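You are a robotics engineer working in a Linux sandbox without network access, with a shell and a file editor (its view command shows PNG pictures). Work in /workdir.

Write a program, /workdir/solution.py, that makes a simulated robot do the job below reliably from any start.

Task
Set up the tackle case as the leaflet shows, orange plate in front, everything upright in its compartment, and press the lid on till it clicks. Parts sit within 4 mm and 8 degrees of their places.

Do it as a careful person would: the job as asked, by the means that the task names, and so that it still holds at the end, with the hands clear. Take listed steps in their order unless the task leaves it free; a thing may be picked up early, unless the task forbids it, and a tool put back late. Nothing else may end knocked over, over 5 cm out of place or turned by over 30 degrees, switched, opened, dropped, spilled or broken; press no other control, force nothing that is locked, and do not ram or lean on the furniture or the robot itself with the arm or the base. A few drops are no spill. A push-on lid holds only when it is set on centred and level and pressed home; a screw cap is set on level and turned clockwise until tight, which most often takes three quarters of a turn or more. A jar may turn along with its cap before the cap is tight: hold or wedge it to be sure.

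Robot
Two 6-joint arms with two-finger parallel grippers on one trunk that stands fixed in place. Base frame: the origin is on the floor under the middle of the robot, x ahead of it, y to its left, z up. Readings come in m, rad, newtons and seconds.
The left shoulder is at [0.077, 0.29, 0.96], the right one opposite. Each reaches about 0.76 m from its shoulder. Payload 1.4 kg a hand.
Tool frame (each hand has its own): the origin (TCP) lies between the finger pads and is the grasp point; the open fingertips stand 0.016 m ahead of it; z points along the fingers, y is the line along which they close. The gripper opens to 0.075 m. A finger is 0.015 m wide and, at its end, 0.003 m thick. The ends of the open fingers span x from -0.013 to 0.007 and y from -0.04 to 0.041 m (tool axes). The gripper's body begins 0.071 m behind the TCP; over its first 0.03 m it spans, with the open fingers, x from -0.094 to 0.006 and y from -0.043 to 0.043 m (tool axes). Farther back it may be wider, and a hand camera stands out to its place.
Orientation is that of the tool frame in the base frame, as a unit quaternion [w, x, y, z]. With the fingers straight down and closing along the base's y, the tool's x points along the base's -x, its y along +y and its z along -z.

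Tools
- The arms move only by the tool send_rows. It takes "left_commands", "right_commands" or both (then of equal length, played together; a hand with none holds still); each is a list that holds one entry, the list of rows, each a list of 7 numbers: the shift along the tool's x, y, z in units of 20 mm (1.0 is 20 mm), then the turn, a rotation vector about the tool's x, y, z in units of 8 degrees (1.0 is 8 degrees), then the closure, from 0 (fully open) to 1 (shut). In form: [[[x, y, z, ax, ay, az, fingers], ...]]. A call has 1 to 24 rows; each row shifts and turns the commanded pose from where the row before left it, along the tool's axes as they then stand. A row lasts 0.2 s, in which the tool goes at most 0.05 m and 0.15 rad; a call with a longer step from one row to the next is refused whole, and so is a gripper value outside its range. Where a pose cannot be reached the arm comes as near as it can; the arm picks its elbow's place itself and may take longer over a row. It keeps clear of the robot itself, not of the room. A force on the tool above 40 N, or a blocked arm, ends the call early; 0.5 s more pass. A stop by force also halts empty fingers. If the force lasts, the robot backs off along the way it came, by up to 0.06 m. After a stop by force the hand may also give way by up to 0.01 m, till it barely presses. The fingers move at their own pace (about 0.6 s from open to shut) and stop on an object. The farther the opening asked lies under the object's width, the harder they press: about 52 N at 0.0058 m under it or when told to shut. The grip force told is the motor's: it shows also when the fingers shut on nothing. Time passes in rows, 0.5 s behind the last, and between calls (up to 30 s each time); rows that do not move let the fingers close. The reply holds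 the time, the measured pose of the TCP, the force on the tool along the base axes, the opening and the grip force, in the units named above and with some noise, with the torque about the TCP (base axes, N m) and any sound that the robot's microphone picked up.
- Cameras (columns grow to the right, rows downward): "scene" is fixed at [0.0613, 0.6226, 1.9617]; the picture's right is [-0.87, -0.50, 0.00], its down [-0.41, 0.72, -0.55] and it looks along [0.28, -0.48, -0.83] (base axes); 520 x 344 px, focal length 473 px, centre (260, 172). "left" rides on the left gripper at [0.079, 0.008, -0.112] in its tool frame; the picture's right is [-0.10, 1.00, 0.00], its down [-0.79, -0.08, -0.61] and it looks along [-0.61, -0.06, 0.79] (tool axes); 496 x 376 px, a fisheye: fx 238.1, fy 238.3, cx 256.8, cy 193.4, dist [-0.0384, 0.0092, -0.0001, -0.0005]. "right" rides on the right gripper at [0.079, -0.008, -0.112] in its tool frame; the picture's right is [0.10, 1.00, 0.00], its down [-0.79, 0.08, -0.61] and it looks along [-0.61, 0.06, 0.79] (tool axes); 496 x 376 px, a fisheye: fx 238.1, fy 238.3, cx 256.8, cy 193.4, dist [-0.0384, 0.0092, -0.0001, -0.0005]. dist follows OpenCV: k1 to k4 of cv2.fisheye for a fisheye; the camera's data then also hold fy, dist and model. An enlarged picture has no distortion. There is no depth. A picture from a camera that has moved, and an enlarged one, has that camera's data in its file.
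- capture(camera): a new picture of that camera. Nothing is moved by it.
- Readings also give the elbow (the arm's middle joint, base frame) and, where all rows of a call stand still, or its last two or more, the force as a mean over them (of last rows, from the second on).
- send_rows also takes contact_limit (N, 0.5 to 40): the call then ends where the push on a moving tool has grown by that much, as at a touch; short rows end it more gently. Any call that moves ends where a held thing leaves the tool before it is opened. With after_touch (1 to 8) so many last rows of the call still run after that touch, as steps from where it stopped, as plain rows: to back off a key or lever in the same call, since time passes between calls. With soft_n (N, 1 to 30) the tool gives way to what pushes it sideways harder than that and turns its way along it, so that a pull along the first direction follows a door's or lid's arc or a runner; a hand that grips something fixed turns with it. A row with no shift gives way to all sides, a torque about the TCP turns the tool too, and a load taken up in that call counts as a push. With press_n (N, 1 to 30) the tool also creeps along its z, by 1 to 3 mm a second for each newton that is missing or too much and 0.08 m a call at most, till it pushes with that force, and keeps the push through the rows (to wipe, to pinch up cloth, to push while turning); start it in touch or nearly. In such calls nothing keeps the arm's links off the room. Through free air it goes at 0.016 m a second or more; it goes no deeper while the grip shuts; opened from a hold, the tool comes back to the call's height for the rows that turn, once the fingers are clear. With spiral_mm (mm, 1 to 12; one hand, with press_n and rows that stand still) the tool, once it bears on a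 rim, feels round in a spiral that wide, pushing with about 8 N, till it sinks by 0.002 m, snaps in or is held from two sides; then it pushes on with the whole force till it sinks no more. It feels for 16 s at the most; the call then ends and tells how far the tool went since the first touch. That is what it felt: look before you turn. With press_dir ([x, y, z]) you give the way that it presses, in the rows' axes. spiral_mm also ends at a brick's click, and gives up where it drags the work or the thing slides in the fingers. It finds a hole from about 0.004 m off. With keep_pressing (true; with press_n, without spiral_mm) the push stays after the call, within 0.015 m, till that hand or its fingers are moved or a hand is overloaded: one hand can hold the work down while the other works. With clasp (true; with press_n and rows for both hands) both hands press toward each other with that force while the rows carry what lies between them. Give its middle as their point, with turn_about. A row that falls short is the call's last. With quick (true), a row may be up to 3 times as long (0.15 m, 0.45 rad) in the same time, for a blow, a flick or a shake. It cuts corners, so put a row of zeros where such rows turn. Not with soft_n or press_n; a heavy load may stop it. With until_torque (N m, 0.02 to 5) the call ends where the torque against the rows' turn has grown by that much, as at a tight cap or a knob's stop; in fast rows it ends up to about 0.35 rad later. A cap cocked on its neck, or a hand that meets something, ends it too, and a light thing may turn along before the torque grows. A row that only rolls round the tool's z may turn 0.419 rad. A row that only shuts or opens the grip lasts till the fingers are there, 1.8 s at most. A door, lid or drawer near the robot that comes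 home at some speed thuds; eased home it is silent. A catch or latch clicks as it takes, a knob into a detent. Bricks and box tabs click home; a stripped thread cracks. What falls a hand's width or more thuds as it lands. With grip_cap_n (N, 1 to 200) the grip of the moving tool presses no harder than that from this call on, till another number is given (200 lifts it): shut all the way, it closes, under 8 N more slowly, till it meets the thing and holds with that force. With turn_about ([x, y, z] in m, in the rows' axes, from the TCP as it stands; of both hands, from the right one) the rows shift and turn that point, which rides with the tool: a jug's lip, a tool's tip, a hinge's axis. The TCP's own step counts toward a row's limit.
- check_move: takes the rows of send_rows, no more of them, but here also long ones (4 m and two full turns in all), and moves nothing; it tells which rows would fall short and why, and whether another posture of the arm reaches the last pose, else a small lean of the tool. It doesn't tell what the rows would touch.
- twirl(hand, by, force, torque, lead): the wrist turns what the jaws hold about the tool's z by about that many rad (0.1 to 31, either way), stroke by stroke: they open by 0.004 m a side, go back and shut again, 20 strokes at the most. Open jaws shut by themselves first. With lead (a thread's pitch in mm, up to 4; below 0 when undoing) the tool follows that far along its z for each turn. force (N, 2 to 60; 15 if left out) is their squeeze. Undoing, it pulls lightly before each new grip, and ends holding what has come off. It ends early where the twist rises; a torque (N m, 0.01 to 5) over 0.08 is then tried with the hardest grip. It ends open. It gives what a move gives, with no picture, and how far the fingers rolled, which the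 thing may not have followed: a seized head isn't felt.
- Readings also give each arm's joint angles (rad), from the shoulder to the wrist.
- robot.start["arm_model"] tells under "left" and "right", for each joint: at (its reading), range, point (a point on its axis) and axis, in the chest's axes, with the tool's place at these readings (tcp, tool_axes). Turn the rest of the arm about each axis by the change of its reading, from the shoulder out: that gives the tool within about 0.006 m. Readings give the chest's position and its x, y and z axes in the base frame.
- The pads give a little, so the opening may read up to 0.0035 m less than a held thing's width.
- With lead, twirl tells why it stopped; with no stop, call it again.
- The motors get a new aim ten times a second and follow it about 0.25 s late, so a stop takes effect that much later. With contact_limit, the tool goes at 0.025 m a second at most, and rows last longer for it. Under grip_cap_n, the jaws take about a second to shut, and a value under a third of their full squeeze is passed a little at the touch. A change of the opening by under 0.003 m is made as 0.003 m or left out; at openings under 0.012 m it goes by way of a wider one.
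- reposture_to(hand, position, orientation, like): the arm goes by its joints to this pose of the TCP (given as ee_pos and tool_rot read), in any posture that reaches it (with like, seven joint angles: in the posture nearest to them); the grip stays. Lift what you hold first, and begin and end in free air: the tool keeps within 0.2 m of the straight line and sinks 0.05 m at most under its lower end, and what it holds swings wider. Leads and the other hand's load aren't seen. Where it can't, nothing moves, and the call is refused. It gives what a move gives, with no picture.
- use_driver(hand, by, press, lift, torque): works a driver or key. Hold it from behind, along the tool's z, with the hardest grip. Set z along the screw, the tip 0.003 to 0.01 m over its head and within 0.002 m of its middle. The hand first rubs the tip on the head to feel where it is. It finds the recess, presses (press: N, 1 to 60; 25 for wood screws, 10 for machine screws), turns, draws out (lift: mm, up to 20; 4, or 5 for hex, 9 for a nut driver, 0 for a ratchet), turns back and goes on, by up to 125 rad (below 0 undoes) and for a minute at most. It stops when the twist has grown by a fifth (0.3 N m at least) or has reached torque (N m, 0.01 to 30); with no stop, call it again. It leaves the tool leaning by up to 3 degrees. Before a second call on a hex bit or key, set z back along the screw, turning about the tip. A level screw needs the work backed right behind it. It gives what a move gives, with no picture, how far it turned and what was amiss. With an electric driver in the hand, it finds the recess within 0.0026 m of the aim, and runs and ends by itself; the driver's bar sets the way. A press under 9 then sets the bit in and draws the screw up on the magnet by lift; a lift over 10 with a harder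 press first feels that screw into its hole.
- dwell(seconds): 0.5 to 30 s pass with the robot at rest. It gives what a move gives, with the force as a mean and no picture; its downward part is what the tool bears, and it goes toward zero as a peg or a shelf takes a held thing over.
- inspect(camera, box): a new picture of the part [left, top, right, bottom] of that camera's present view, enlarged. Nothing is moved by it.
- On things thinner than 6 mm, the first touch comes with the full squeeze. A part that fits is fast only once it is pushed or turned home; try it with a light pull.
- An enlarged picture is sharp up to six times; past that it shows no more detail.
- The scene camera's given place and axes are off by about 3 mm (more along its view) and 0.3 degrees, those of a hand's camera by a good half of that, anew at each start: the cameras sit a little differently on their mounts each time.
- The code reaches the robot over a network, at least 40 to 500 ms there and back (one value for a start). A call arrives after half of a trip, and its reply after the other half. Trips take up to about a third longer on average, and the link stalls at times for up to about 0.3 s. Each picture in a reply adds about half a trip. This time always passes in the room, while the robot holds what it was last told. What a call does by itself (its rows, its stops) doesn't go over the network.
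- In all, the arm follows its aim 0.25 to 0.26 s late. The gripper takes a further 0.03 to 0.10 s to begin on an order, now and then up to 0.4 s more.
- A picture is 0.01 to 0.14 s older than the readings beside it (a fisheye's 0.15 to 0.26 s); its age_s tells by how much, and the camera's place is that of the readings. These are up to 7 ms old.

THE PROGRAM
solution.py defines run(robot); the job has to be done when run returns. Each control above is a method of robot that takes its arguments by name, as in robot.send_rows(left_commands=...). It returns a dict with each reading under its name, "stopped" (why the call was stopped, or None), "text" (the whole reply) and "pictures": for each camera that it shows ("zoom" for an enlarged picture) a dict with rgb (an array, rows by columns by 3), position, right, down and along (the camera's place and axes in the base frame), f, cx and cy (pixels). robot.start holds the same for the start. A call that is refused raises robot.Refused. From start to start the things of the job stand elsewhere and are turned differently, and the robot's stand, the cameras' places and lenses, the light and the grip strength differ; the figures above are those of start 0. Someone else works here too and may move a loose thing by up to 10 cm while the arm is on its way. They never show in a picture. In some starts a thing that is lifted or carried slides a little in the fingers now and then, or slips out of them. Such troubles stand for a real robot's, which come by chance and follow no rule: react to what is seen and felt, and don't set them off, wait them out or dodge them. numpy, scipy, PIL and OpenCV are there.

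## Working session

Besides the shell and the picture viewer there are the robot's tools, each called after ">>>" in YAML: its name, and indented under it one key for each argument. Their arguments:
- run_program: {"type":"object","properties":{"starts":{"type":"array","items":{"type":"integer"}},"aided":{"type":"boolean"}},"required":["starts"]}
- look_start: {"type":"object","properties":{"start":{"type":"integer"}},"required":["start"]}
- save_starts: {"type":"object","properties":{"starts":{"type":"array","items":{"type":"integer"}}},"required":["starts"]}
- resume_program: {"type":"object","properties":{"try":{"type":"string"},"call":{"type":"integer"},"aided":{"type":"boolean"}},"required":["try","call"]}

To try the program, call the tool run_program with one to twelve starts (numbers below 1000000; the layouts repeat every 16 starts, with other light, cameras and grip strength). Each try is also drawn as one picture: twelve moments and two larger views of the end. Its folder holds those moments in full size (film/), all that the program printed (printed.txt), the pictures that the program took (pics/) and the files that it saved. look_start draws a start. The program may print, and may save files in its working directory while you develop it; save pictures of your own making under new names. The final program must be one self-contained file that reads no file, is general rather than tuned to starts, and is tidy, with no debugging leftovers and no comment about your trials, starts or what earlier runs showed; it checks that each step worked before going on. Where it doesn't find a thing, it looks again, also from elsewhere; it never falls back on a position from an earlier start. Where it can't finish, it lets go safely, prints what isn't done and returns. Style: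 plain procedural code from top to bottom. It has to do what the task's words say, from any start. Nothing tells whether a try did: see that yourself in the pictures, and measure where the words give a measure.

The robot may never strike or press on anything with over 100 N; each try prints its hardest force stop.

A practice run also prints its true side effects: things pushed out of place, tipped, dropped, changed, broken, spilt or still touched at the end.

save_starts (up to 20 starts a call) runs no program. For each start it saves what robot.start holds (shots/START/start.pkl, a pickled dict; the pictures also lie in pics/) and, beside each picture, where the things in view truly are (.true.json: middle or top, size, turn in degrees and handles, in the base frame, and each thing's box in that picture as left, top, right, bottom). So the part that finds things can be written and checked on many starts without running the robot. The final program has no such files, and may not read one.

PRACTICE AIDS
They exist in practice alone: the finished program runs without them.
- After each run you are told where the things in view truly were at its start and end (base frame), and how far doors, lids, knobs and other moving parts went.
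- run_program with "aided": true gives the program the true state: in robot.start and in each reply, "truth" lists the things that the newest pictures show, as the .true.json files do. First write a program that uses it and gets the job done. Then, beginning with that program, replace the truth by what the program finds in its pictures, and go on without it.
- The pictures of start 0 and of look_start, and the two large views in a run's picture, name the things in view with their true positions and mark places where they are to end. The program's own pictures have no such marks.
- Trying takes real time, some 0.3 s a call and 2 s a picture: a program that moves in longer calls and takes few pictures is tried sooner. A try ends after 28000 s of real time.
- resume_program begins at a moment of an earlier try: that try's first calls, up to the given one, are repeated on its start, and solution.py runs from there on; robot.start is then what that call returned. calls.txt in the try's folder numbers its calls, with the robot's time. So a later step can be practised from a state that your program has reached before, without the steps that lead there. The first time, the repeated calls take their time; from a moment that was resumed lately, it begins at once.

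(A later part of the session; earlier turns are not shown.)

View /workdir/v/a.png

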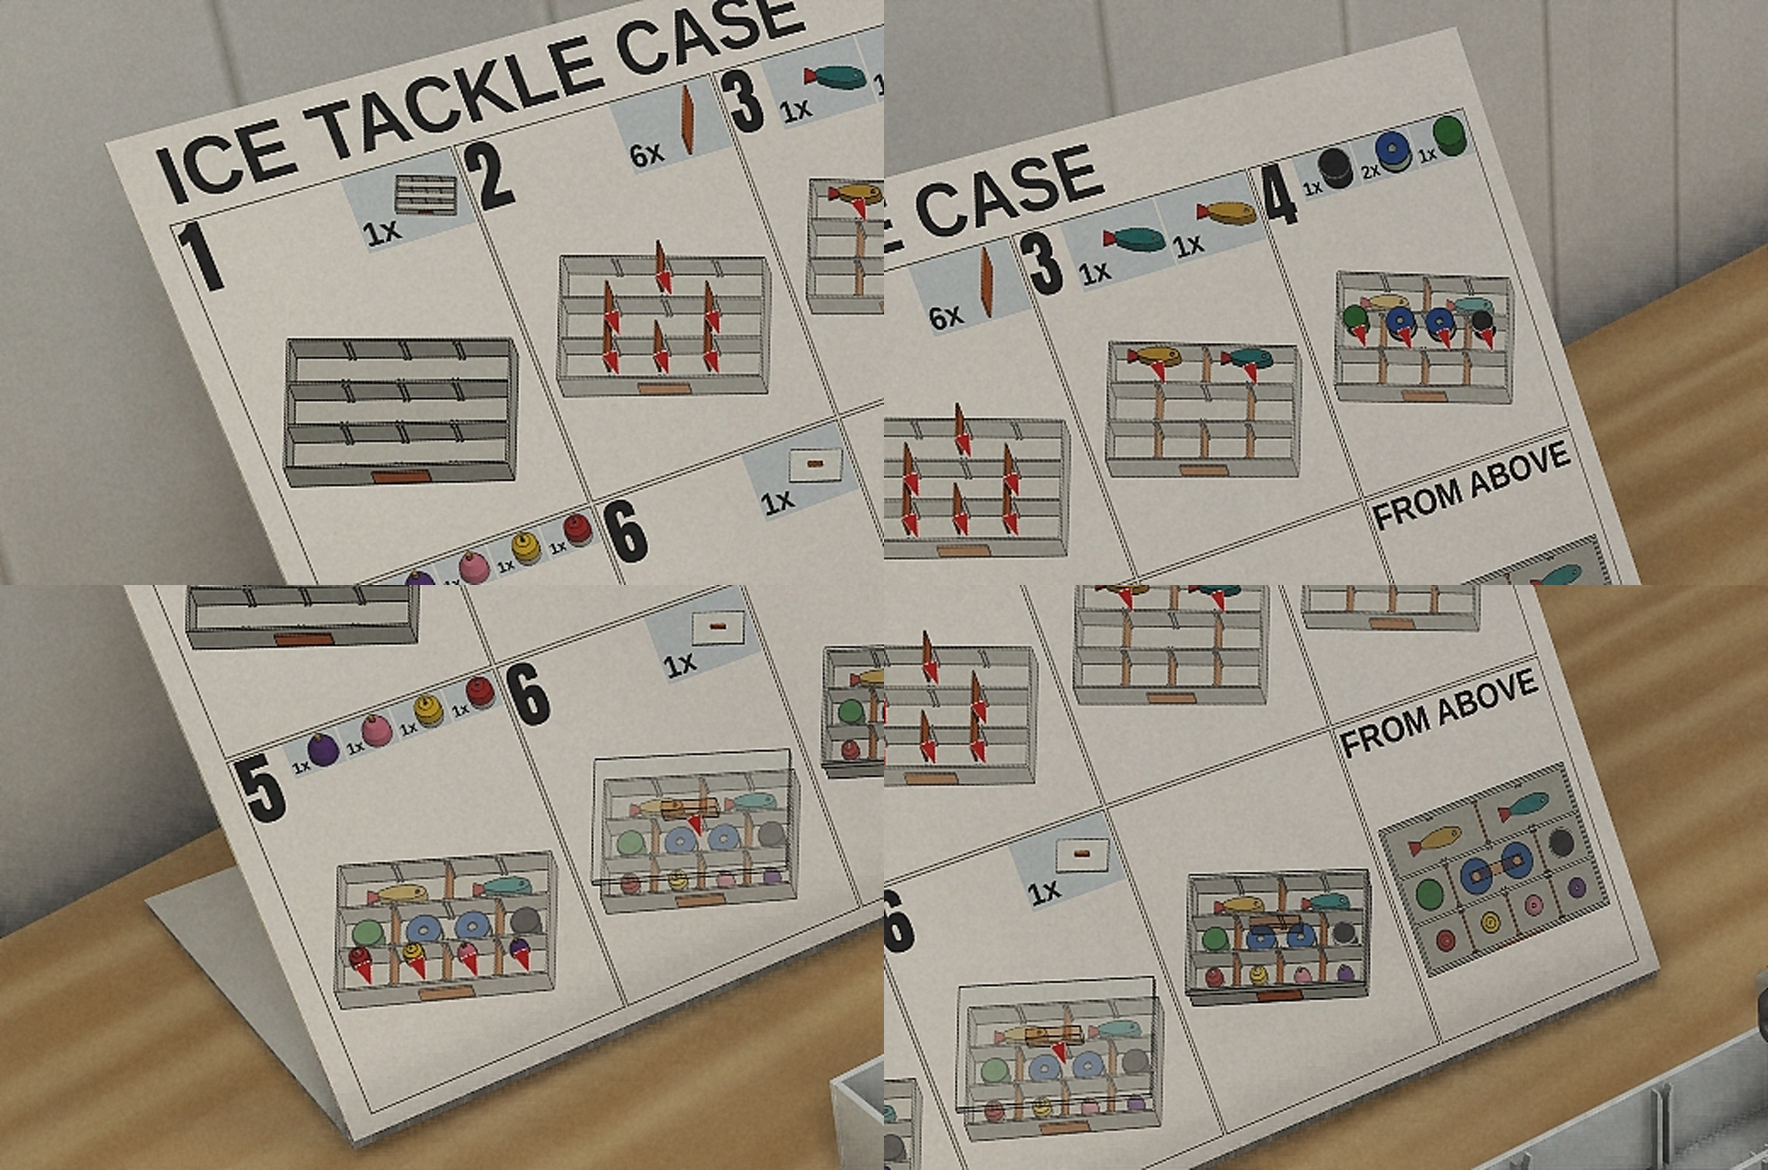

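View /workdir/v/b.png

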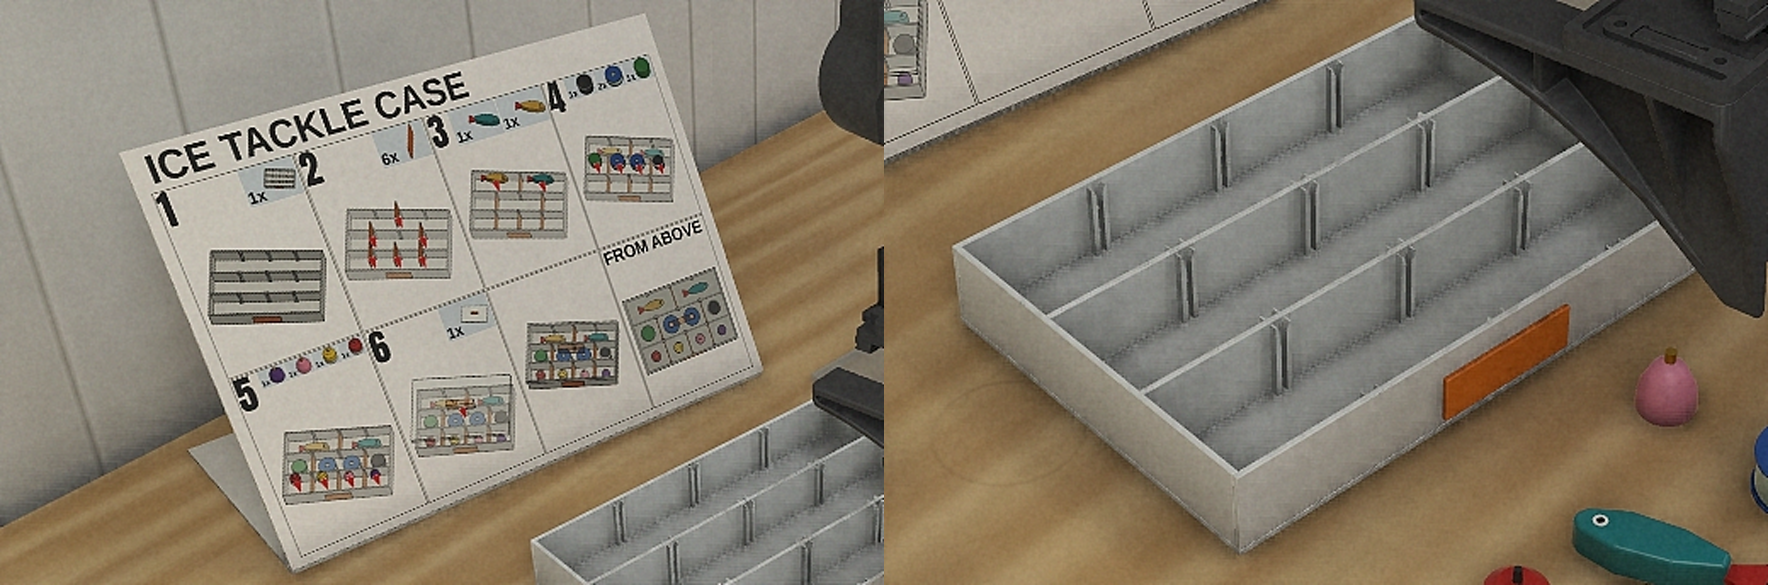

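```bash
cd /workdir; cat > solution.py <<'EOF'
import numpy as np, pickle, time
from scipy.spatial.transform import Rotation as Rot
def quat(q): return Rot.from_quat([q[1],q[2],q[3],q[0]]).as_matrix()
def run(robot):
    log=[]
    def call(name,**k):
        t=time.time()
        r=getattr(robot,name)(**k); log.append((name,k,r))
        if 'right_ee_pos' in r:
            print(name, 't',r['time'],'R',r['right_ee_pos'],r['right_tool_rot'],r['right_ft_force'],'L',r['left_ee_pos'],r['stopped'],list(r.get('pictures',{})), round(time.time()-t,2))
        return r
    z=[0,0,0,0,0,0,0]
    print(robot.start['right_ee_pos'])
    r=call('send_rows',right_commands=[[z]])
    print(r['text'])
    for i in range(3): r=call('send_rows',right_commands=[[z]])
    r=call('send_rows',right_commands=[[[-2,0,0,0,0,0,0]]*4])
    for i in range(2): r=call('send_rows',right_commands=[[z]])
    r=call('dwell',seconds=1)
    for i in range(6): r=call('send_rows',right_commands=[[[0,0.05,0,0,0,0,0]]])
    for i in range(6): r=call('send_rows',right_commands=[[[0,-0.05,0,0,0,0,0]]])
    r=call('check_move',right_commands=[[[-20,0,0,0,0,0,0]]]); print(r)
    r=call('capture',camera='right'); print(r['text'], list(r))
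    r=call('inspect',camera='right',box=[150,100,350,250]); print(r['text'], list(r))
    print({k:(v if k!='rgb' else v.shape) for k,v in r['pictures']['zoom'].items()})
    r=call('inspect',camera='right',box=[0,0,496,376]); print(r['text'], list(r))
    print({k:(v if k!='rgb' else v.shape) for k,v in r['pictures']['zoom'].items()})
    r=call('inspect',camera='right',box=[350,200,450,300]); print(r['text'], list(r))
    print({k:(v if k!='rgb' else v.shape) for k,v in r['pictures']['zoom'].items()})
    pickle.dump(log,open('log.pkl','wb'))
EOF
```

```text
(no output)
```

>>> run_program:
  starts: [1]

```text
start 1: the program ran to its end; ended at 17 s after 25 calls; force stops 0; side effects: none; picture: runs/005_start1/film.png
truly, at the start (base frame, m): tackle case middle [0.56, 0.048, 0.761], turned -99.0 degrees; divider middle [0.351, -0.227, 0.766], turned -81.0 degrees; divider middle [0.357, -0.262, 0.766], turned -81.0 degrees; divider middle [0.362, -0.298, 0.766], turned -81.0 degrees; divider middle [0.368, -0.333, 0.766], turned -81.0 degrees; divider middle [0.374, -0.369, 0.766], turned -81.0 degrees; divider middle [0.38, -0.404, 0.766], turned -81.0 degrees; gold jigging lure middle [0.557, 0.316, 0.748], turned -128.0 degrees; teal jigging lure middle [0.362, 0.104, 0.748], turned 16.0 degrees; green bait pot middle [0.365, -0.073, 0.752], turned 54.0 degrees; blue line spool middle [0.581, 0.428, 0.749], turned -115.0 degrees; blue line spool middle [0.343, 0.032, 0.749], turned -170.0 degrees; black bait pot middle [0.656, 0.272, 0.752], turned -35.0 degrees; red bobber middle [0.387, 0.167, 0.757], turned -113.0 degrees; yellow bobber middle [0.337, 0.284, 0.757], turned -26.0 degrees; pink depth weight middle [0.413,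 0.027, 0.755], turned 9.0 degrees
truly, at the end (base frame, m): tackle case middle [0.56, 0.048, 0.761], turned -99.0 degrees; divider middle [0.351, -0.227, 0.766], turned -81.0 degrees; divider middle [0.357, -0.262, 0.766], turned -81.0 degrees; divider middle [0.362, -0.298, 0.766], turned -81.0 degrees; divider middle [0.368, -0.333, 0.766], turned -81.0 degrees; divider middle [0.374, -0.369, 0.766], turned -81.0 degrees; divider middle [0.38, -0.404, 0.766], turned -81.0 degrees; gold jigging lure middle [0.557, 0.316, 0.748], turned -128.0 degrees; teal jigging lure middle [0.362, 0.104, 0.748], turned 16.0 degrees; green bait pot middle [0.365, -0.073, 0.752], turned 54.0 degrees; blue line spool middle [0.581, 0.428, 0.749], turned -115.0 degrees; blue line spool middle [0.343, 0.032, 0.749], turned -170.0 degrees; black bait pot middle [0.656, 0.272, 0.752], turned -35.0 degrees; red bobber middle [0.387, 0.167, 0.757], turned -113.0 degrees; yellow bobber middle [0.337, 0.284, 0.757], turned -26.0 degrees; pink depth weight middle [0.413, 0.027, 0.755], turned 9.0 degrees
s t 12.0 R [0.452, -0.0926, 0.9642] [0.065, -0.002, 0.997, 0.034] [-7.4, -4.4, -6.2] L [0.2777, 0.1839, 1.0114] None [] 0.23
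send_rows t 12.8 R [0.4522, -0.0928, 0.9644] [0.065, -0.002, 0.997, 0.034] [-5.4, -2.8, -3.1] L [0.2777, 0.1839, 1.0114] None [] 0.23
send_rows t 13.5 R [0.4522, -0.0929, 0.9643] [0.065, -0.002, 0.997, 0.034] [-6.4, -3.7, -4.6] L [0.2777, 0.1839, 1.0114] None [] 0.21
send_rows t 14.3 R [0.4528, -0.0936, 0.9646] [0.065, -0.001, 0.997, 0.034] [-1.7, -0.7, -1.6] L [0.2777, 0.1839, 1.0114] None [] 0.25
send_rows t 15.0 R [0.453, -0.0945, 0.9645] [0.065, -0.001, 0.997, 0.034] [-2.1, -0.6, -2.7] L [0.2777, 0.1838, 1.0114] None [] 0.24
send_rows t 15.8 R [0.4526, -0.0952, 0.9635] [0.064, 0.0, 0.997, 0.033] [-2.5, -0.3, -2.9] L [0.2777, 0.1839, 1.0114] None [] 0.24
send_rows t 16.6 R [0.4526, -0.0953, 0.9634] [0.064, 0.0, 0.997, 0.033] [-1.4, -0.2, -1.6] L [0.2777, 0.1838, 1.0114] None [] 0.36
{'stopped': None, 'text': 'right hand would fall short: row 1 (row 1: joint 4 at its end (1 is at the shoulder); short by 0.398 m and 0.0 rad; no clear posture reaches the last pose from here)', 'right hand would fall short': 'row 1 (row 1: joint 4 at its end (1 is at the shoulder); short by 0.398 m and 0.0 rad; no clear posture reaches the last pose from here)', 'pictures': {}}
taken ['stopped', 'text', 'taken', 'pictures']
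2.17 times; it has an f, cx and cy of its own ['stopped', 'text', '2.17 times; it has an f, cx and cy of its own', 'pictures']
{'position': array([ 0.3596, -0.1101,  1.0641]), 'right': array([-0.102 ,  0.9934,  0.0519]), 'down': array([0.7028, 0.035 , 0.7106]), 'along': array([ 0.704 ,  0.109 , -0.7017]), 'f': 515.5, 'cx': 267.5, 'cy': 296.8, 'age_s': 0.235, 'rgb': (496, 496, 3)}
0.49 times; it has an f, cx and cy of its own ['stopped', 'text', '0.49 times; it has an f, cx and cy of its own', 'pictures']
{'position': array([ 0.3596, -0.1101,  1.0641]), 'right': array([-0.102 ,  0.9934,  0.0519]), 'down': array([0.7028, 0.035 , 0.7106]), 'along': array([ 0.704 ,  0.109 , -0.7017]), 'f': 115.6, 'cx': 247.8, 'cy': 247.8, 'age_s': 0.215, 'rgb': (496, 496, 3)}
2.55 times; it has an f, cx and cy of its own ['stopped', 'text', '2.55 times; it has an f, cx and cy of its own', 'pictures']
{'position': array([ 0.3596, -0.1101,  1.0641]), 'right': array([-0.102 ,  0.9934,  0.0519]), 'down': array([0.7028, 0.035 , 0.7106]), 'along': array([ 0.704 ,  0.109 , -0.7018]), 'f': 606.9, 'cx': -252.3, 'cy': 32.7, 'age_s': 0.228, 'rgb': (496, 496, 3)}
```

```bash
cd /workdir; head -c 6000 runs/005_start1/printed.txt | cut -c1-260; ls runs/005_start1 runs/005_start1/pics;  python3 -c "
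import cv2,numpy as np,glob
fs=sorted(glob.glob('runs/005_start1/pics/*.png'))[3:]
ims=[cv2.copyMakeBorder(cv2.imread(f),0,496-cv2.imread(f).shape[0],0,0,0) for f in fs]
cv2.imwrite('v/a.png',np.hstack(ims))
"
```

```text
[0.3149, -0.1092, 0.9654]
send_rows t 0.8 R [0.315, -0.1092, 0.9654] [0.003, -0.002, 1.0, 0.006] [-0.1, 0.8, -0.6] L [0.2777, 0.1839, 1.0114] None [] 0.25
time: 0.8
left_ee_pos: [0.2777, 0.1839, 1.0114]
left_tool_rot: [0.002, 0.002, 1.0, -0.006]
left_ft_force: [-0.8, 0.5, -0.8]
left_mean force: [0.3, 0.32, -0.11]
left_ft_torque: [0.01, -0.02, 0.03]
left_gripper_width: 0.0749
left_finger_force: 0.1
left_joint angles: [0.412, 0.052, 0.0, 1.646, 1.435, 1.56, 0.408]
left_elbow: [0.0913, 0.286, 1.2241]
right_ee_pos: [0.315, -0.1092, 0.9654]
right_tool_rot: [0.003, -0.002, 1.0, 0.006]
right_ft_force: [-0.1, 0.8, -0.6]
right_mean force: [0.02, -0.17, -0.26]
right_ft_torque: [0.02, -0.03, -0.01]
right_gripper_width: 0.0749
right_finger_force: 0.0
right_joint angles: [0.564, 0.307, 0.0, 1.525, 1.299, 1.562, 0.562]
right_elbow: [0.145, -0.2462, 1.2121]
right joints allow a turn about the tool's z of: [1.396, -2.793]
chest position: [-0.0, 0.0002, 0.9601]
chest axes: [[1.0, 0.0, 0.0], [0.0, 1.0, 0.0], [0.0, 0.0, 1.0]]
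send_rows t 1.5 R [0.315, -0.1092, 0.9654] [0.003, -0.002, 1.0, 0.006] [0.6, 0.4, -0.6] L [0.2777, 0.1839, 1.0114] None [] 0.24
send_rows t 2.3 R [0.315, -0.1092, 0.9654] [0.003, -0.002, 1.0, 0.006] [0.3, -0.2, -0.4] L [0.2777, 0.1839, 1.0114] None [] 0.24
send_rows t 3.0 R [0.315, -0.1092, 0.9654] [0.003, -0.002, 1.0, 0.006] [0.5, 0.0, 0.4] L [0.2777, 0.1839, 1.0114] None [] 0.23
send_rows t 4.3 R [0.4497, -0.0967, 0.9615] [0.058, -0.001, 0.998, 0.031] [-12.1, -4.5, -7.8] L [0.2777, 0.1839, 1.0114] None [] 0.41
send_rows t 5.1 R [0.4508, -0.0961, 0.9622] [0.06, -0.001, 0.998, 0.031] [-10.1, -4.0, -6.0] L [0.2777, 0.1839, 1.0114] None [] 0.25
send_rows t 5.8 R [0.4509, -0.0962, 0.9622] [0.06, -0.001, 0.998, 0.031] [-9.0, -3.7, -6.2] L [0.2777, 0.1839, 1.0114] None [] 0.39
dwell t 7.4 R [0.451, -0.0962, 0.9623] [0.061, -0.001, 0.998, 0.031] [-9.4, -4.7, -6.5] L [0.2777, 0.1839, 1.0114] None [] 0.39
send_rows t 8.2 R [0.4529, -0.095, 0.9646] [0.065, 0.0, 0.997, 0.034] [1.4, 0.9, -0.5] L [0.2777, 0.1839, 1.0114] None [] 0.25
send_rows t 8.9 R [0.4527, -0.0949, 0.9642] [0.064, -0.001, 0.997, 0.033] [-3.6, -1.5, -3.4] L [0.2777, 0.1839, 1.0114] None [] 0.27
send_rows t 9.7 R [0.4522, -0.0942, 0.964] [0.064, -0.002, 0.997, 0.033] [-6.9, -3.0, -4.1] L [0.2777, 0.1839, 1.0114] None [] 0.26
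send_rows t 10.4 R [0.452, -0.0941, 0.9639] [0.064, -0.002, 0.997, 0.033] [-7.0, -3.7, -4.8] L [0.2777, 0.1839, 1.0114] None [] 0.23
send_rows t 11.2 R [0.4519, -0.0928, 0.9641] [0.065, -0.003, 0.997, 0.034] [-9.3, -5.0, -5.1] L [0.2777, 0.1839, 1.0114] None [] 0.4
send_rows t 12.0 R [0.452, -0.0926, 0.9642] [0.065, -0.002, 0.997, 0.034] [-7.4, -4.4, -6.2] L [0.2777, 0.1839, 1.0114] None [] 0.23
send_rows t 12.8 R [0.4522, -0.0928, 0.9644] [0.065, -0.002, 0.997, 0.034] [-5.4, -2.8, -3.1] L [0.2777, 0.1839, 1.0114] None [] 0.23
send_rows t 13.5 R [0.4522, -0.0929, 0.9643] [0.065, -0.002, 0.997, 0.034] [-6.4, -3.7, -4.6] L [0.2777, 0.1839, 1.0114] None [] 0.21
send_rows t 14.3 R [0.4528, -0.0936, 0.9646] [0.065, -0.001, 0.997, 0.034] [-1.7, -0.7, -1.6] L [0.2777, 0.1839, 1.0114] None [] 0.25
send_rows t 15.0 R [0.453, -0.0945, 0.9645] [0.065, -0.001, 0.997, 0.034] [-2.1, -0.6, -2.7] L [0.2777, 0.1838, 1.0114] None [] 0.24
send_rows t 15.8 R [0.4526, -0.0952, 0.9635] [0.064, 0.0, 0.997, 0.033] [-2.5, -0.3, -2.9] L [0.2777, 0.1839, 1.0114] None [] 0.24
send_rows t 16.6 R [0.4526, -0.0953, 0.9634] [0.064, 0.0, 0.997, 0.033] [-1.4, -0.2, -1.6] L [0.2777, 0.1838, 1.0114] None [] 0.36
{'stopped': None, 'text': 'right hand would fall short: row 1 (row 1: joint 4 at its end (1 is at the shoulder); short by 0.398 m and 0.0 rad; no clear posture reaches the last pose from here)', 'right hand would fall short': 'row 1 (row 1: joint 4 at its end 
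taken ['stopped', 'text', 'taken', 'pictures']
2.17 times; it has an f, cx and cy of its own ['stopped', 'text', '2.17 times; it has an f, cx and cy of its own', 'pictures']
{'position': array([ 0.3596, -0.1101,  1.0641]), 'right': array([-0.102 ,  0.9934,  0.0519]), 'down': array([0.7028, 0.035 , 0.7106]), 'along': array([ 0.704 ,  0.109 , -0.7017]), 'f': 515.5, 'cx': 267.5, 'cy': 296.8, 'age_s': 0.235, 'rgb': (496, 496, 3)}
0.49 times; it has an f, cx and cy of its own ['stopped', 'text', '0.49 times; it has an f, cx and cy of its own', 'pictures']
{'position': array([ 0.3596, -0.1101,  1.0641]), 'right': array([-0.102 ,  0.9934,  0.0519]), 'down': array([0.7028, 0.035 , 0.7106]), 'along': array([ 0.704 ,  0.109 , -0.7017]), 'f': 115.6, 'cx': 247.8, 'cy': 247.8, 'age_s': 0.215, 'rgb': (496, 496, 3)}
2.55 times; it has an f, cx and cy of its own ['stopped', 'text', '2.55 times; it has an f, cx and cy of its own', 'pictures']
{'position': array([ 0.3596, -0.1101,  1.0641]), 'right': array([-0.102 ,  0.9934,  0.0519]), 'down': array([0.7028, 0.035 , 0.7106]), 'along': array([ 0.704 ,  0.109 , -0.7018]), 'f': 606.9, 'cx': -252.3, 'cy': 32.7, 'age_s': 0.228, 'rgb': (496, 496, 3)}
runs/005_start1:
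calls.txt
film
film.png
log.pkl
pics
printed.txt
solution.py

runs/005_start1/pics:
000_left.json
000_left.png
000_right.json
000_right.png
000_scene.json
000_scene.png
025_right.json
025_right.png
026_zoom.json
026_zoom.png
027_zoom.json
027_zoom.png
028_zoom.json
028_zoom.png
```

View /workdir/v/a.png

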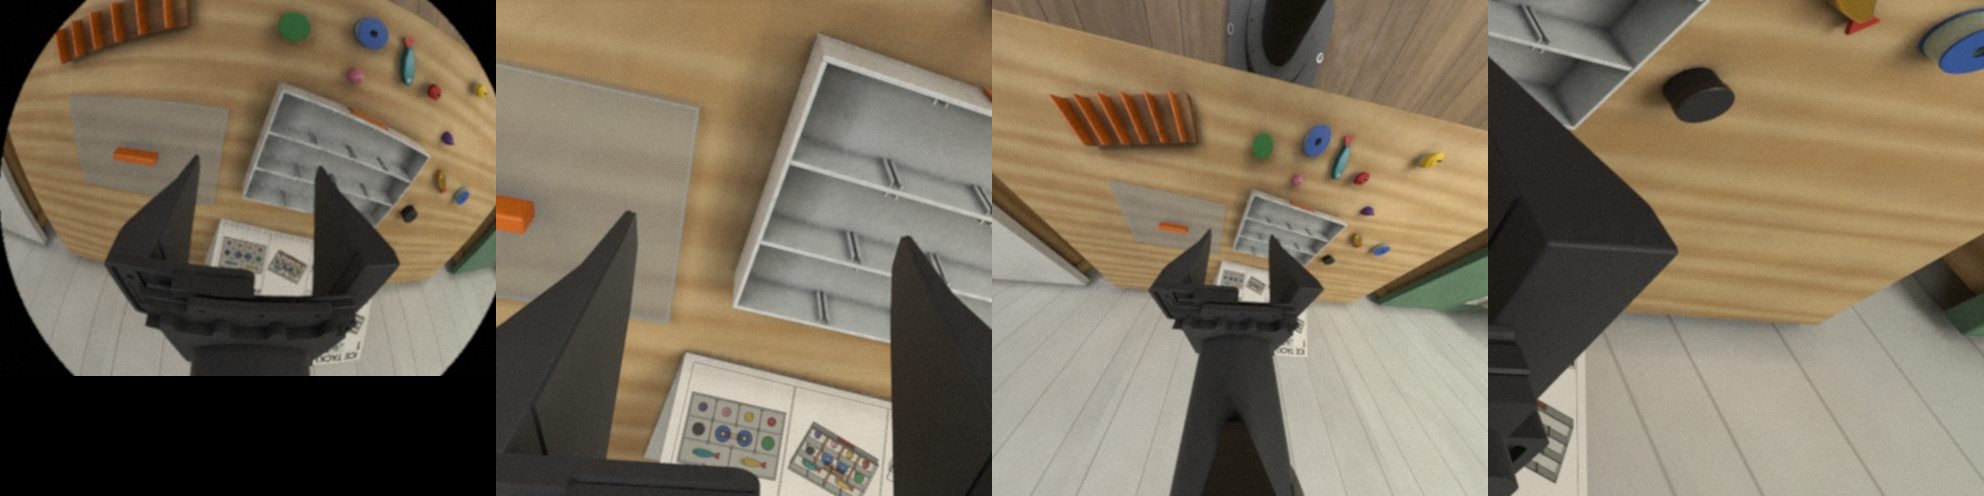

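```bash
cd /workdir; mkdir -p dev; cat > dev/kin.py <<'EOF'
import numpy as np
from scipy.spatial.transform import Rotation as Rot
def quat(q): return Rot.from_quat([q[1],q[2],q[3],q[0]]).as_matrix()
def rv(v): return Rot.from_rotvec(v).as_matrix()
def lg(R): return Rot.from_matrix(R).as_rotvec()
J6=[0,1,3,4,5,6]
class Arm:
    def __init__(s,start,hand):
        m=start['arm_model'][hand]
        s.at=np.array(m['at'])[J6]; s.pt=np.array(m['point'])[J6]+np.array(start['chest position']); s.ax=np.array(m['axis'])[J6]
        s.ax/=np.linalg.norm(s.ax,axis=1)[:,None]
        s.tcp=np.array(m['tcp'])+np.array(start['chest position']); s.R0=Rot.from_matrix(np.array(m['tool_axes']).T).as_matrix()
        s.rng=np.array(m['range'])[J6]
    def fk(s,q,jac=False):
        R=np.eye(3); t=np.zeros(3); A=[];P=[]
        for i in range(6):
            A.append(R@s.ax[i]); P.append(R@s.pt[i]+t)
            Q=rv(s.ax[i]*(q[i]-s.at[i])); t=R@(s.pt[i]-Q@s.pt[i])+t; R=R@Q
        p=R@s.tcp+t; Rt=R@s.R0
        if jac:
            A=np.array(A);P=np.array(P)
            return p,Rt,np.vstack([np.cross(A,p-P).T,A.T])
        return p,Rt
    def ik(s,p,R,q):
        q=np.array(q,float)
        for i in range(40):
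            a,B,J=s.fk(q,True); e=np.r_[p-a,lg(R@B.T)]
            if np.abs(e).max()<1e-7: break
            d=np.linalg.solve(J.T@J+1e-6*np.eye(6),J.T@e); q+=d*min(1,0.4/np.abs(d).max())
        return q
EOF
cat > dev/a1.py <<'EOF'
import sys;sys.path.insert(0,'dev')
from kin import *
import pickle
np.set_printoptions(precision=3,suppress=True,linewidth=200)
st=pickle.load(open('shots/1/start.pkl','rb'))
arm=Arm(st,'right')
log=pickle.load(open('runs/005_start1/log.pkl','rb'))
p=np.array(st['right_ee_pos']);R=quat(st['right_tool_rot'])
for n,k,r in log:
    if 'right_ee_pos' not in r: continue
    for row in k.get('right_commands',[[]])[0]:
        p=p+R@np.array(row[:3])*.02; R=R@rv(np.radians(8)*np.array(row[3:6]))
    q=np.array(r['right_joint angles'])[J6]
    a,B,J=arm.fk(q,True)
    qc=arm.ik(p,R,q)
    tau=J.T@np.r_[r['right_ft_force'],r['right_ft_torque']]
    print(q,'cmd-q',qc-q,'tau',tau,'fkerr',(a-r['right_ee_pos'])*1000,r.get('right_mean force'))
EOF
python3 dev/a1.py
```

```text
[0.564 0.307 1.525 1.299 1.562 0.562] cmd-q [ 0.001 -0.     0.003 -0.003  0.002 -0.001] tau [ 0.213  0.144  0.01  -0.139 -0.107  0.045] fkerr [-0.189  0.055  0.568] [0.02, -0.17, -0.26]
[0.564 0.307 1.525 1.299 1.562 0.562] cmd-q [ 0.001 -0.     0.003 -0.003  0.002 -0.001] tau [-0.002  0.186 -0.044 -0.191 -0.002  0.007] fkerr [-0.189  0.055  0.568] [0.05, -0.14, -0.33]
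[0.564 0.307 1.525 1.299 1.562 0.562] cmd-q [ 0.001 -0.     0.003 -0.003  0.002 -0.001] tau [-0.118  0.104  0.035 -0.065  0.039  0.001] fkerr [-0.189  0.055  0.568] [-0.04, 0.32, 0.22]
[0.564 0.307 1.525 1.299 1.562 0.562] cmd-q [ 0.001 -0.     0.003 -0.003  0.002 -0.001] tau [-0.105 -0.089 -0.163 -0.06   0.041  0.01 ] fkerr [-0.189  0.055  0.568] [-0.2, -0.1, 0.03]
[0.436 0.754 0.848 1.408 1.566 0.435] cmd-q [-0.044  0.431 -0.8    0.49  -0.004 -0.047] tau [ 0.652  2.493  3.56   2.308 -0.025 -0.172] fkerr [ 0.472  0.016 -0.03 ] None
[0.436 0.756 0.843 1.407 1.566 0.435] cmd-q [-0.044  0.432 -0.8    0.494 -0.004 -0.047] tau [ 0.472  1.794  2.79   1.886 -0.006 -0.174] fkerr [ 0.46  -0.077 -0.383] [-9.51, -4.08, -6.47]
[0.436 0.756 0.843 1.407 1.566 0.435] cmd-q [-0.044  0.432 -0.8    0.494 -0.004 -0.047] tau [ 0.345  1.879  2.623  1.61   0.058 -0.145] fkerr [ 0.36   0.023 -0.383] [-8.95, -3.26, -6.12]
[0.436 0.756 0.843 1.407 1.566 0.435] cmd-q [-0.044  0.432 -0.8    0.494 -0.004 -0.047] tau [ 0.065  1.986  2.826  1.781  0.189 -0.221] fkerr [ 0.26   0.023 -0.483] [-8.69, -3.62, -5.99]
[0.436 0.757 0.831 1.408 1.564 0.435] cmd-q [-0.042  0.437 -0.8    0.499 -0.002 -0.045] tau [ 0.047 -0.441 -0.848 -1.063  0.033  0.045] fkerr [ 0.053 -0.022 -0.275] None
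[0.436 0.756 0.833 1.408 1.566 0.435] cmd-q [-0.04   0.437 -0.8    0.497 -0.004 -0.043] tau [ 0.126  0.735  0.867  0.247  0.051 -0.061] fkerr [ 0.054 -0.581  0.027] None
[0.44  0.757 0.831 1.408 1.566 0.436] cmd-q [-0.042  0.437 -0.8    0.498 -0.004 -0.042] tau [ 0.265  0.968  1.667  1.078  0.031 -0.166] fkerr [0.077 0.494 0.29 ] None
[0.44  0.756 0.833 1.407 1.566 0.436] cmd-q [-0.04   0.438 -0.8    0.498 -0.004 -0.04 ] tau [-0.009  1.324  1.974  1.232  0.137 -0.177] fkerr [0.153 0.336 0.325] None
[0.442 0.756 0.833 1.407 1.566 0.436] cmd-q [-0.04   0.438 -0.8    0.497 -0.004 -0.038] tau [ 0.035  1.444  2.546  1.877  0.187 -0.308] fkerr [-0.16  -0.18   0.125] None
[0.442 0.757 0.831 1.407 1.566 0.438] cmd-q [-0.039  0.438 -0.8    0.498 -0.004 -0.039] tau [-0.173  1.889  2.409  1.362  0.225 -0.231] fkerr [ 0.083 -0.13   0.091] None
[0.442 0.757 0.829 1.407 1.566 0.438] cmd-q [-0.04   0.439 -0.8    0.499 -0.004 -0.04 ] tau [ 0.02   0.586  1.191  0.77   0.077 -0.133] fkerr [0.222 0.231 0.375] None
[0.442 0.757 0.831 1.407 1.566 0.438] cmd-q [-0.042  0.438 -0.8    0.499 -0.004 -0.042] tau [-0.095  1.248  1.828  1.108  0.159 -0.205] fkerr [-0.117  0.17  -0.009] None
[0.44  0.757 0.827 1.408 1.566 0.436] cmd-q [-0.042  0.439 -0.8    0.5   -0.004 -0.042] tau [ 0.076 -0.004  0.058 -0.231  0.061 -0.046] fkerr [0.154 0.213 0.657] None
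[0.438 0.757 0.829 1.408 1.566 0.436] cmd-q [-0.042  0.438 -0.8    0.499 -0.004 -0.044] tau [ 0.206  0.456  0.38  -0.162  0.005 -0.049] fkerr [0.028 0.168 0.273] None
[0.436 0.759 0.831 1.41  1.566 0.436] cmd-q [-0.042  0.435 -0.8    0.497 -0.004 -0.046] tau [ 0.353  0.532  0.463 -0.118 -0.077  0.016] fkerr [ 0.063 -0.279 -0.045] None
[0.436 0.759 0.831 1.408 1.566 0.436] cmd-q [-0.044  0.434 -0.8    0.499 -0.004 -0.048] tau [ 0.168  0.04   0.009 -0.31  -0.017  0.021] fkerr [0.505 0.027 0.044] None
```

```bash
cd /workdir; cat > dev/base.py <<'EOF'
import pickle, time
def down(yaw=0,lean=0,side=0):
    R0=np.diag([-1.,1,-1])
    return rv([0,0,np.radians(yaw)])@rv([np.radians(side),0,0])@rv([0,-np.radians(lean),0])@R0
class Rig:
    def __init__(s,robot):
        s.robot=robot; s.log=[]; s.r=robot.start
        s.cmd={h:(np.array(s.r[h+'_ee_pos']),quat(s.r[h+'_tool_rot'])) for h in('left','right')}
        s.g={'left':0,'right':0}
        s.arm={h:Arm(robot.start,h) for h in s.cmd}
    def call(s,name,**k):
        r=getattr(s.robot,name)(**k)
        if 'right_ee_pos' in r: s.r=r
        s.log.append((name,k,r,dict(s.cmd),s.r)); return r
    def meas(s,h): return np.array(s.r[h+'_ee_pos']),quat(s.r[h+'_tool_rot'])
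    def go(s,h,p,R=None,g=None,step=.03,still=0,show=True,**k):
        a,A=s.cmd[h]; p=np.array(p,float)
        if R is None: R=A
        if g is not None: s.g[h]=g
        w=lg(A.T@R); n=max(1,int(np.ceil(max(np.linalg.norm(p-a)/step,np.linalg.norm(w)/.12))))
        rows=[]
        for i in range(n):
            B=A@rv(w*i/n); rows.append([*(B.T@(p-a)/n/.02),*(w/n/np.radians(8)),s.g[h]])
        rows+=[[0]*6+[s.g[h]]]*still
        rows=[[float(x) for x in r] for r in rows]
        s.cmd[h]=(p,R)
        for i in range(0,len(rows),24): r=s.call('send_rows',**{h+'_commands':[rows[i:i+24]]},**k)
        if show: s.show(h)
        return r
    def show(s,h,tag=''):
        m,M=s.meas(h); p,R=s.cmd[h]; r=s.r
        q=np.array(r[h+'_joint angles'])[J6]
        print(tag,r['time'],np.round(p,4),'e',np.round((m-p)*1000,1),np.round(np.degrees(lg(M@R.T)),1),'F',r[h+'_ft_force'],'q',q,'dq',np.round((s.arm[h].ik(p,R,q)-q)*1000).astype(int),r[h+'_gripper_width'],r['stopped'])
    def save(s): pickle.dump((s.robot.start,s.log),open('log.pkl','wb'))
EOF
cat > dev/e2.py <<'EOF'
def run(robot):
    G=Rig(robot); h='right'
    P=np.array([.45,-.2,.88]); R=down(0,20)
    G.go(h,P,R)
    G.go(h,P);G.go(h,P);G.go(h,P,still=4)
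    for ax in range(3):
        print('axis',ax)
        for d in [1]*5+[-1]*8+[3,3,-3,10,-10]:
            P=P+np.eye(3)[ax]*d*.001; G.go(h,P)
    print('big')
    for d in ([.05,0,0],[-.05,0,0],[0,.05,0],[0,-.05,0],[0,0,-.05],[0,0,.05],[0,0,.05],[0,0,-.05]):
        P=P+d; G.go(h,P,still=2)
    for x in (.5,.53,.55,.57,.58,.59,.6,.61):
        G.go(h,[x,-.3,.83],R)
    G.save()
EOF
cat dev/kin.py dev/base.py dev/e2.py > solution.py
```

```text
(no output)
```

>>> run_program:
  starts: [1]

```text
start 1: the program ran to its end; ended at 64 s after 74 calls; force stops 0; side effects: none; picture: runs/006_start1/film.png
truly, at the start (base frame, m): tackle case middle [0.56, 0.048, 0.761], turned -99.0 degrees; divider middle [0.351, -0.227, 0.766], turned -81.0 degrees; divider middle [0.357, -0.262, 0.766], turned -81.0 degrees; divider middle [0.362, -0.298, 0.766], turned -81.0 degrees; divider middle [0.368, -0.333, 0.766], turned -81.0 degrees; divider middle [0.374, -0.369, 0.766], turned -81.0 degrees; divider middle [0.38, -0.404, 0.766], turned -81.0 degrees; gold jigging lure middle [0.557, 0.316, 0.748], turned -128.0 degrees; teal jigging lure middle [0.362, 0.104, 0.748], turned 16.0 degrees; green bait pot middle [0.365, -0.073, 0.752], turned 54.0 degrees; blue line spool middle [0.581, 0.428, 0.749], turned -115.0 degrees; blue line spool middle [0.343, 0.032, 0.749], turned -170.0 degrees; black bait pot middle [0.656, 0.272, 0.752], turned -35.0 degrees; red bobber middle [0.387, 0.167, 0.757], turned -113.0 degrees; yellow bobber middle [0.337, 0.284, 0.757], turned -26.0 degrees; pink depth weight middle [0.413, 0.027, 0.755], turned 9.0 degrees
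truly, at the end (base frame, m): tackle case middle [0.56, 0.048, 0.761], turned -99.0 degrees; divider middle [0.351, -0.227, 0.766], turned -81.0 degrees; divider middle [0.357, -0.262, 0.766], turned -81.0 degrees; divider middle [0.362, -0.298, 0.766], turned -81.0 degrees; divider middle [0.368, -0.333, 0.766], turned -81.0 degrees; divider middle [0.374, -0.369, 0.766], turned -81.0 degrees; divider middle [0.38, -0.404, 0.766], turned -81.0 degrees; gold jigging lure middle [0.557, 0.316, 0.748], turned -128.0 degrees; teal jigging lure middle [0.362, 0.104, 0.748], turned 16.0 degrees; green bait pot middle [0.365, -0.073, 0.752], turned 54.0 degrees; blue line spool middle [0.581, 0.428, 0.749], turned -115.0 degrees; blue line spool middle [0.343, 0.032, 0.749], turned -170.0 degrees; black bait pot middle [0.656, 0.272, 0.752], turned -35.0 degrees; red bobber middle [0.387, 0.167, 0.757], turned -113.0 degrees; yellow bobber middle [0.337, 0.284, 0.757], turned -26.0 degrees; pink depth weight middle [0.413, 0.027, 0.755], turned 9.0 degrees
.1 -0.6 -0.4] F [-5.4, -0.8, -0.8] q [0.234 0.576 1.47  0.747 1.656 0.225] dq [-3 10 -9  7 -7 -7] 0.0749 None
 49.1 [ 0.45 -0.2   0.88] e [-0.3 -0.6 -3.4] [-0.1  0.8 -0.1] F [3.9, 0.9, -0.1] q [0.258 0.421 1.724 0.674 1.658 0.246] dq [  2 -15  10 -11   1  -1] 0.0749 None
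 50.5 [ 0.45 -0.15  0.88] e [0.1 0.3 1.2] [ 0.5 -0.1 -0. ] F [-3.7, -1.9, -1.4] q [0.379 0.461 1.648 0.702 1.691 0.36 ] dq [ 2  5 -3  3  7  0] 0.0749 None
 51.8 [ 0.45 -0.2   0.88] e [-1.7  0.8 -5.1] [-0.5  0.9 -0.4] F [4.3, 1.8, 1.2] q [0.267 0.422 1.73  0.672 1.667 0.258] dq [ -7 -16   4  -9  -8 -13] 0.0749 None
 53.2 [ 0.45 -0.2   0.83] e [0.2 1.8 5.8] [-0.1 -0.7 -0.4] F [0.6, -0.3, 2.2] q [0.267 0.466 1.836 0.489 1.667 0.258] dq [ -7  17   0  -5  -8 -13] 0.0749 None
 54.5 [ 0.45 -0.2   0.88] e [-4.9 -0.4 -8.9] [-0.6  1.  -0.5] F [-0.2, 0.0, -1.1] q [0.265 0.417 1.754 0.654 1.667 0.255] dq [ -5 -11 -20   9  -8 -10] 0.0749 None
 55.9 [ 0.45 -0.2   0.93] e [ -3.5  -1.3 -10.4] [-0.5  1.  -0.3] F [0.3, 1.1, -1.7] q [0.262 0.372 1.616 0.834 1.665 0.251] dq [ -2 -11 -23  16  -6  -6] 0.0749 None
 57.3 [ 0.45 -0.2   0.88] e [1.7 0.5 5.3] [-0.1 -0.8 -0.4] F [-0.8, 0.9, 2.1] q [0.264 0.394 1.73  0.665 1.665 0.253] dq [-4 12  4 -2 -6 -8] 0.0749 None
 58.8 [ 0.5  -0.3   0.83] e [-4.6  1.5  2.1] [-0.2  0.3 -0.3] F [-6.4, -0.1, 0.8] q [0.005 0.592 1.653 0.553 1.578 0.009] dq [ -5  14 -13  -6  -7  -9] 0.0749 None
 59.8 [ 0.53 -0.3   0.83] e [-0.5  0.8  4.5] [-0.3 -0.5 -0.4] F [-7.7, -0.5, -0.4] q [0.003 0.7   1.464 0.621 1.58  0.009] dq [-3 15 -8  1 -9 -9] 0.0749 None
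 60.5 [ 0.55 -0.3   0.83] e [-0.4  1.2  3.7] [-0.3 -0.5 -0.4] F [-7.1, 0.7, -0.1] q [0.003 0.778 1.328 0.677 1.58  0.009] dq [ -3  15 -11   5  -9  -9] 0.0749 None
 61.3 [ 0.57 -0.3   0.83] e [0.3 1.4 3.3] [-0.3 -0.6 -0.4] F [-7.9, 1.4, -1.0] q [0.003 0.867 1.171 0.744 1.58  0.01 ] dq [ -3  13 -11   8  -9 -10] 0.0749 None
 62.1 [ 0.58 -0.3   0.83] e [1.4 1.4 4.2] [-0.3 -0.5 -0.5] F [-8.7, 0.4, -0.3] q [0.003 0.922 1.07  0.792 1.58  0.01 ] dq [ -3   6   1   1  -9 -10] 0.0749 None
 62.8 [ 0.59 -0.3   0.83] e [1.2 1.1 4. ] [-0.3 -0.5 -0.5] F [-8.9, 0.8, -1.7] q [0.003 0.972 0.974 0.838 1.58  0.009] dq [-3 10 -2  1 -9 -9] 0.0749 None
 63.6 [ 0.6  -0.3   0.83] e [-0.7  0.8  1.9] [-0.3 -0.  -0.5] F [-11.1, -0.2, -1.7] q [0.003 1.038 0.855 0.899 1.58  0.009] dq [-3  4  4 -7 -9 -9] 0.0749 None
 64.3 [ 0.61 -0.3   0.83] e [5.1 0.9 5.9] [-0.3 -1.2 -0.5] F [-11.9, 0.0, -1.3] q [0.003 1.115 0.698 0.96  1.58  0.009] dq [-3 -1 21 -1 -9 -9] 0.0749 None
```

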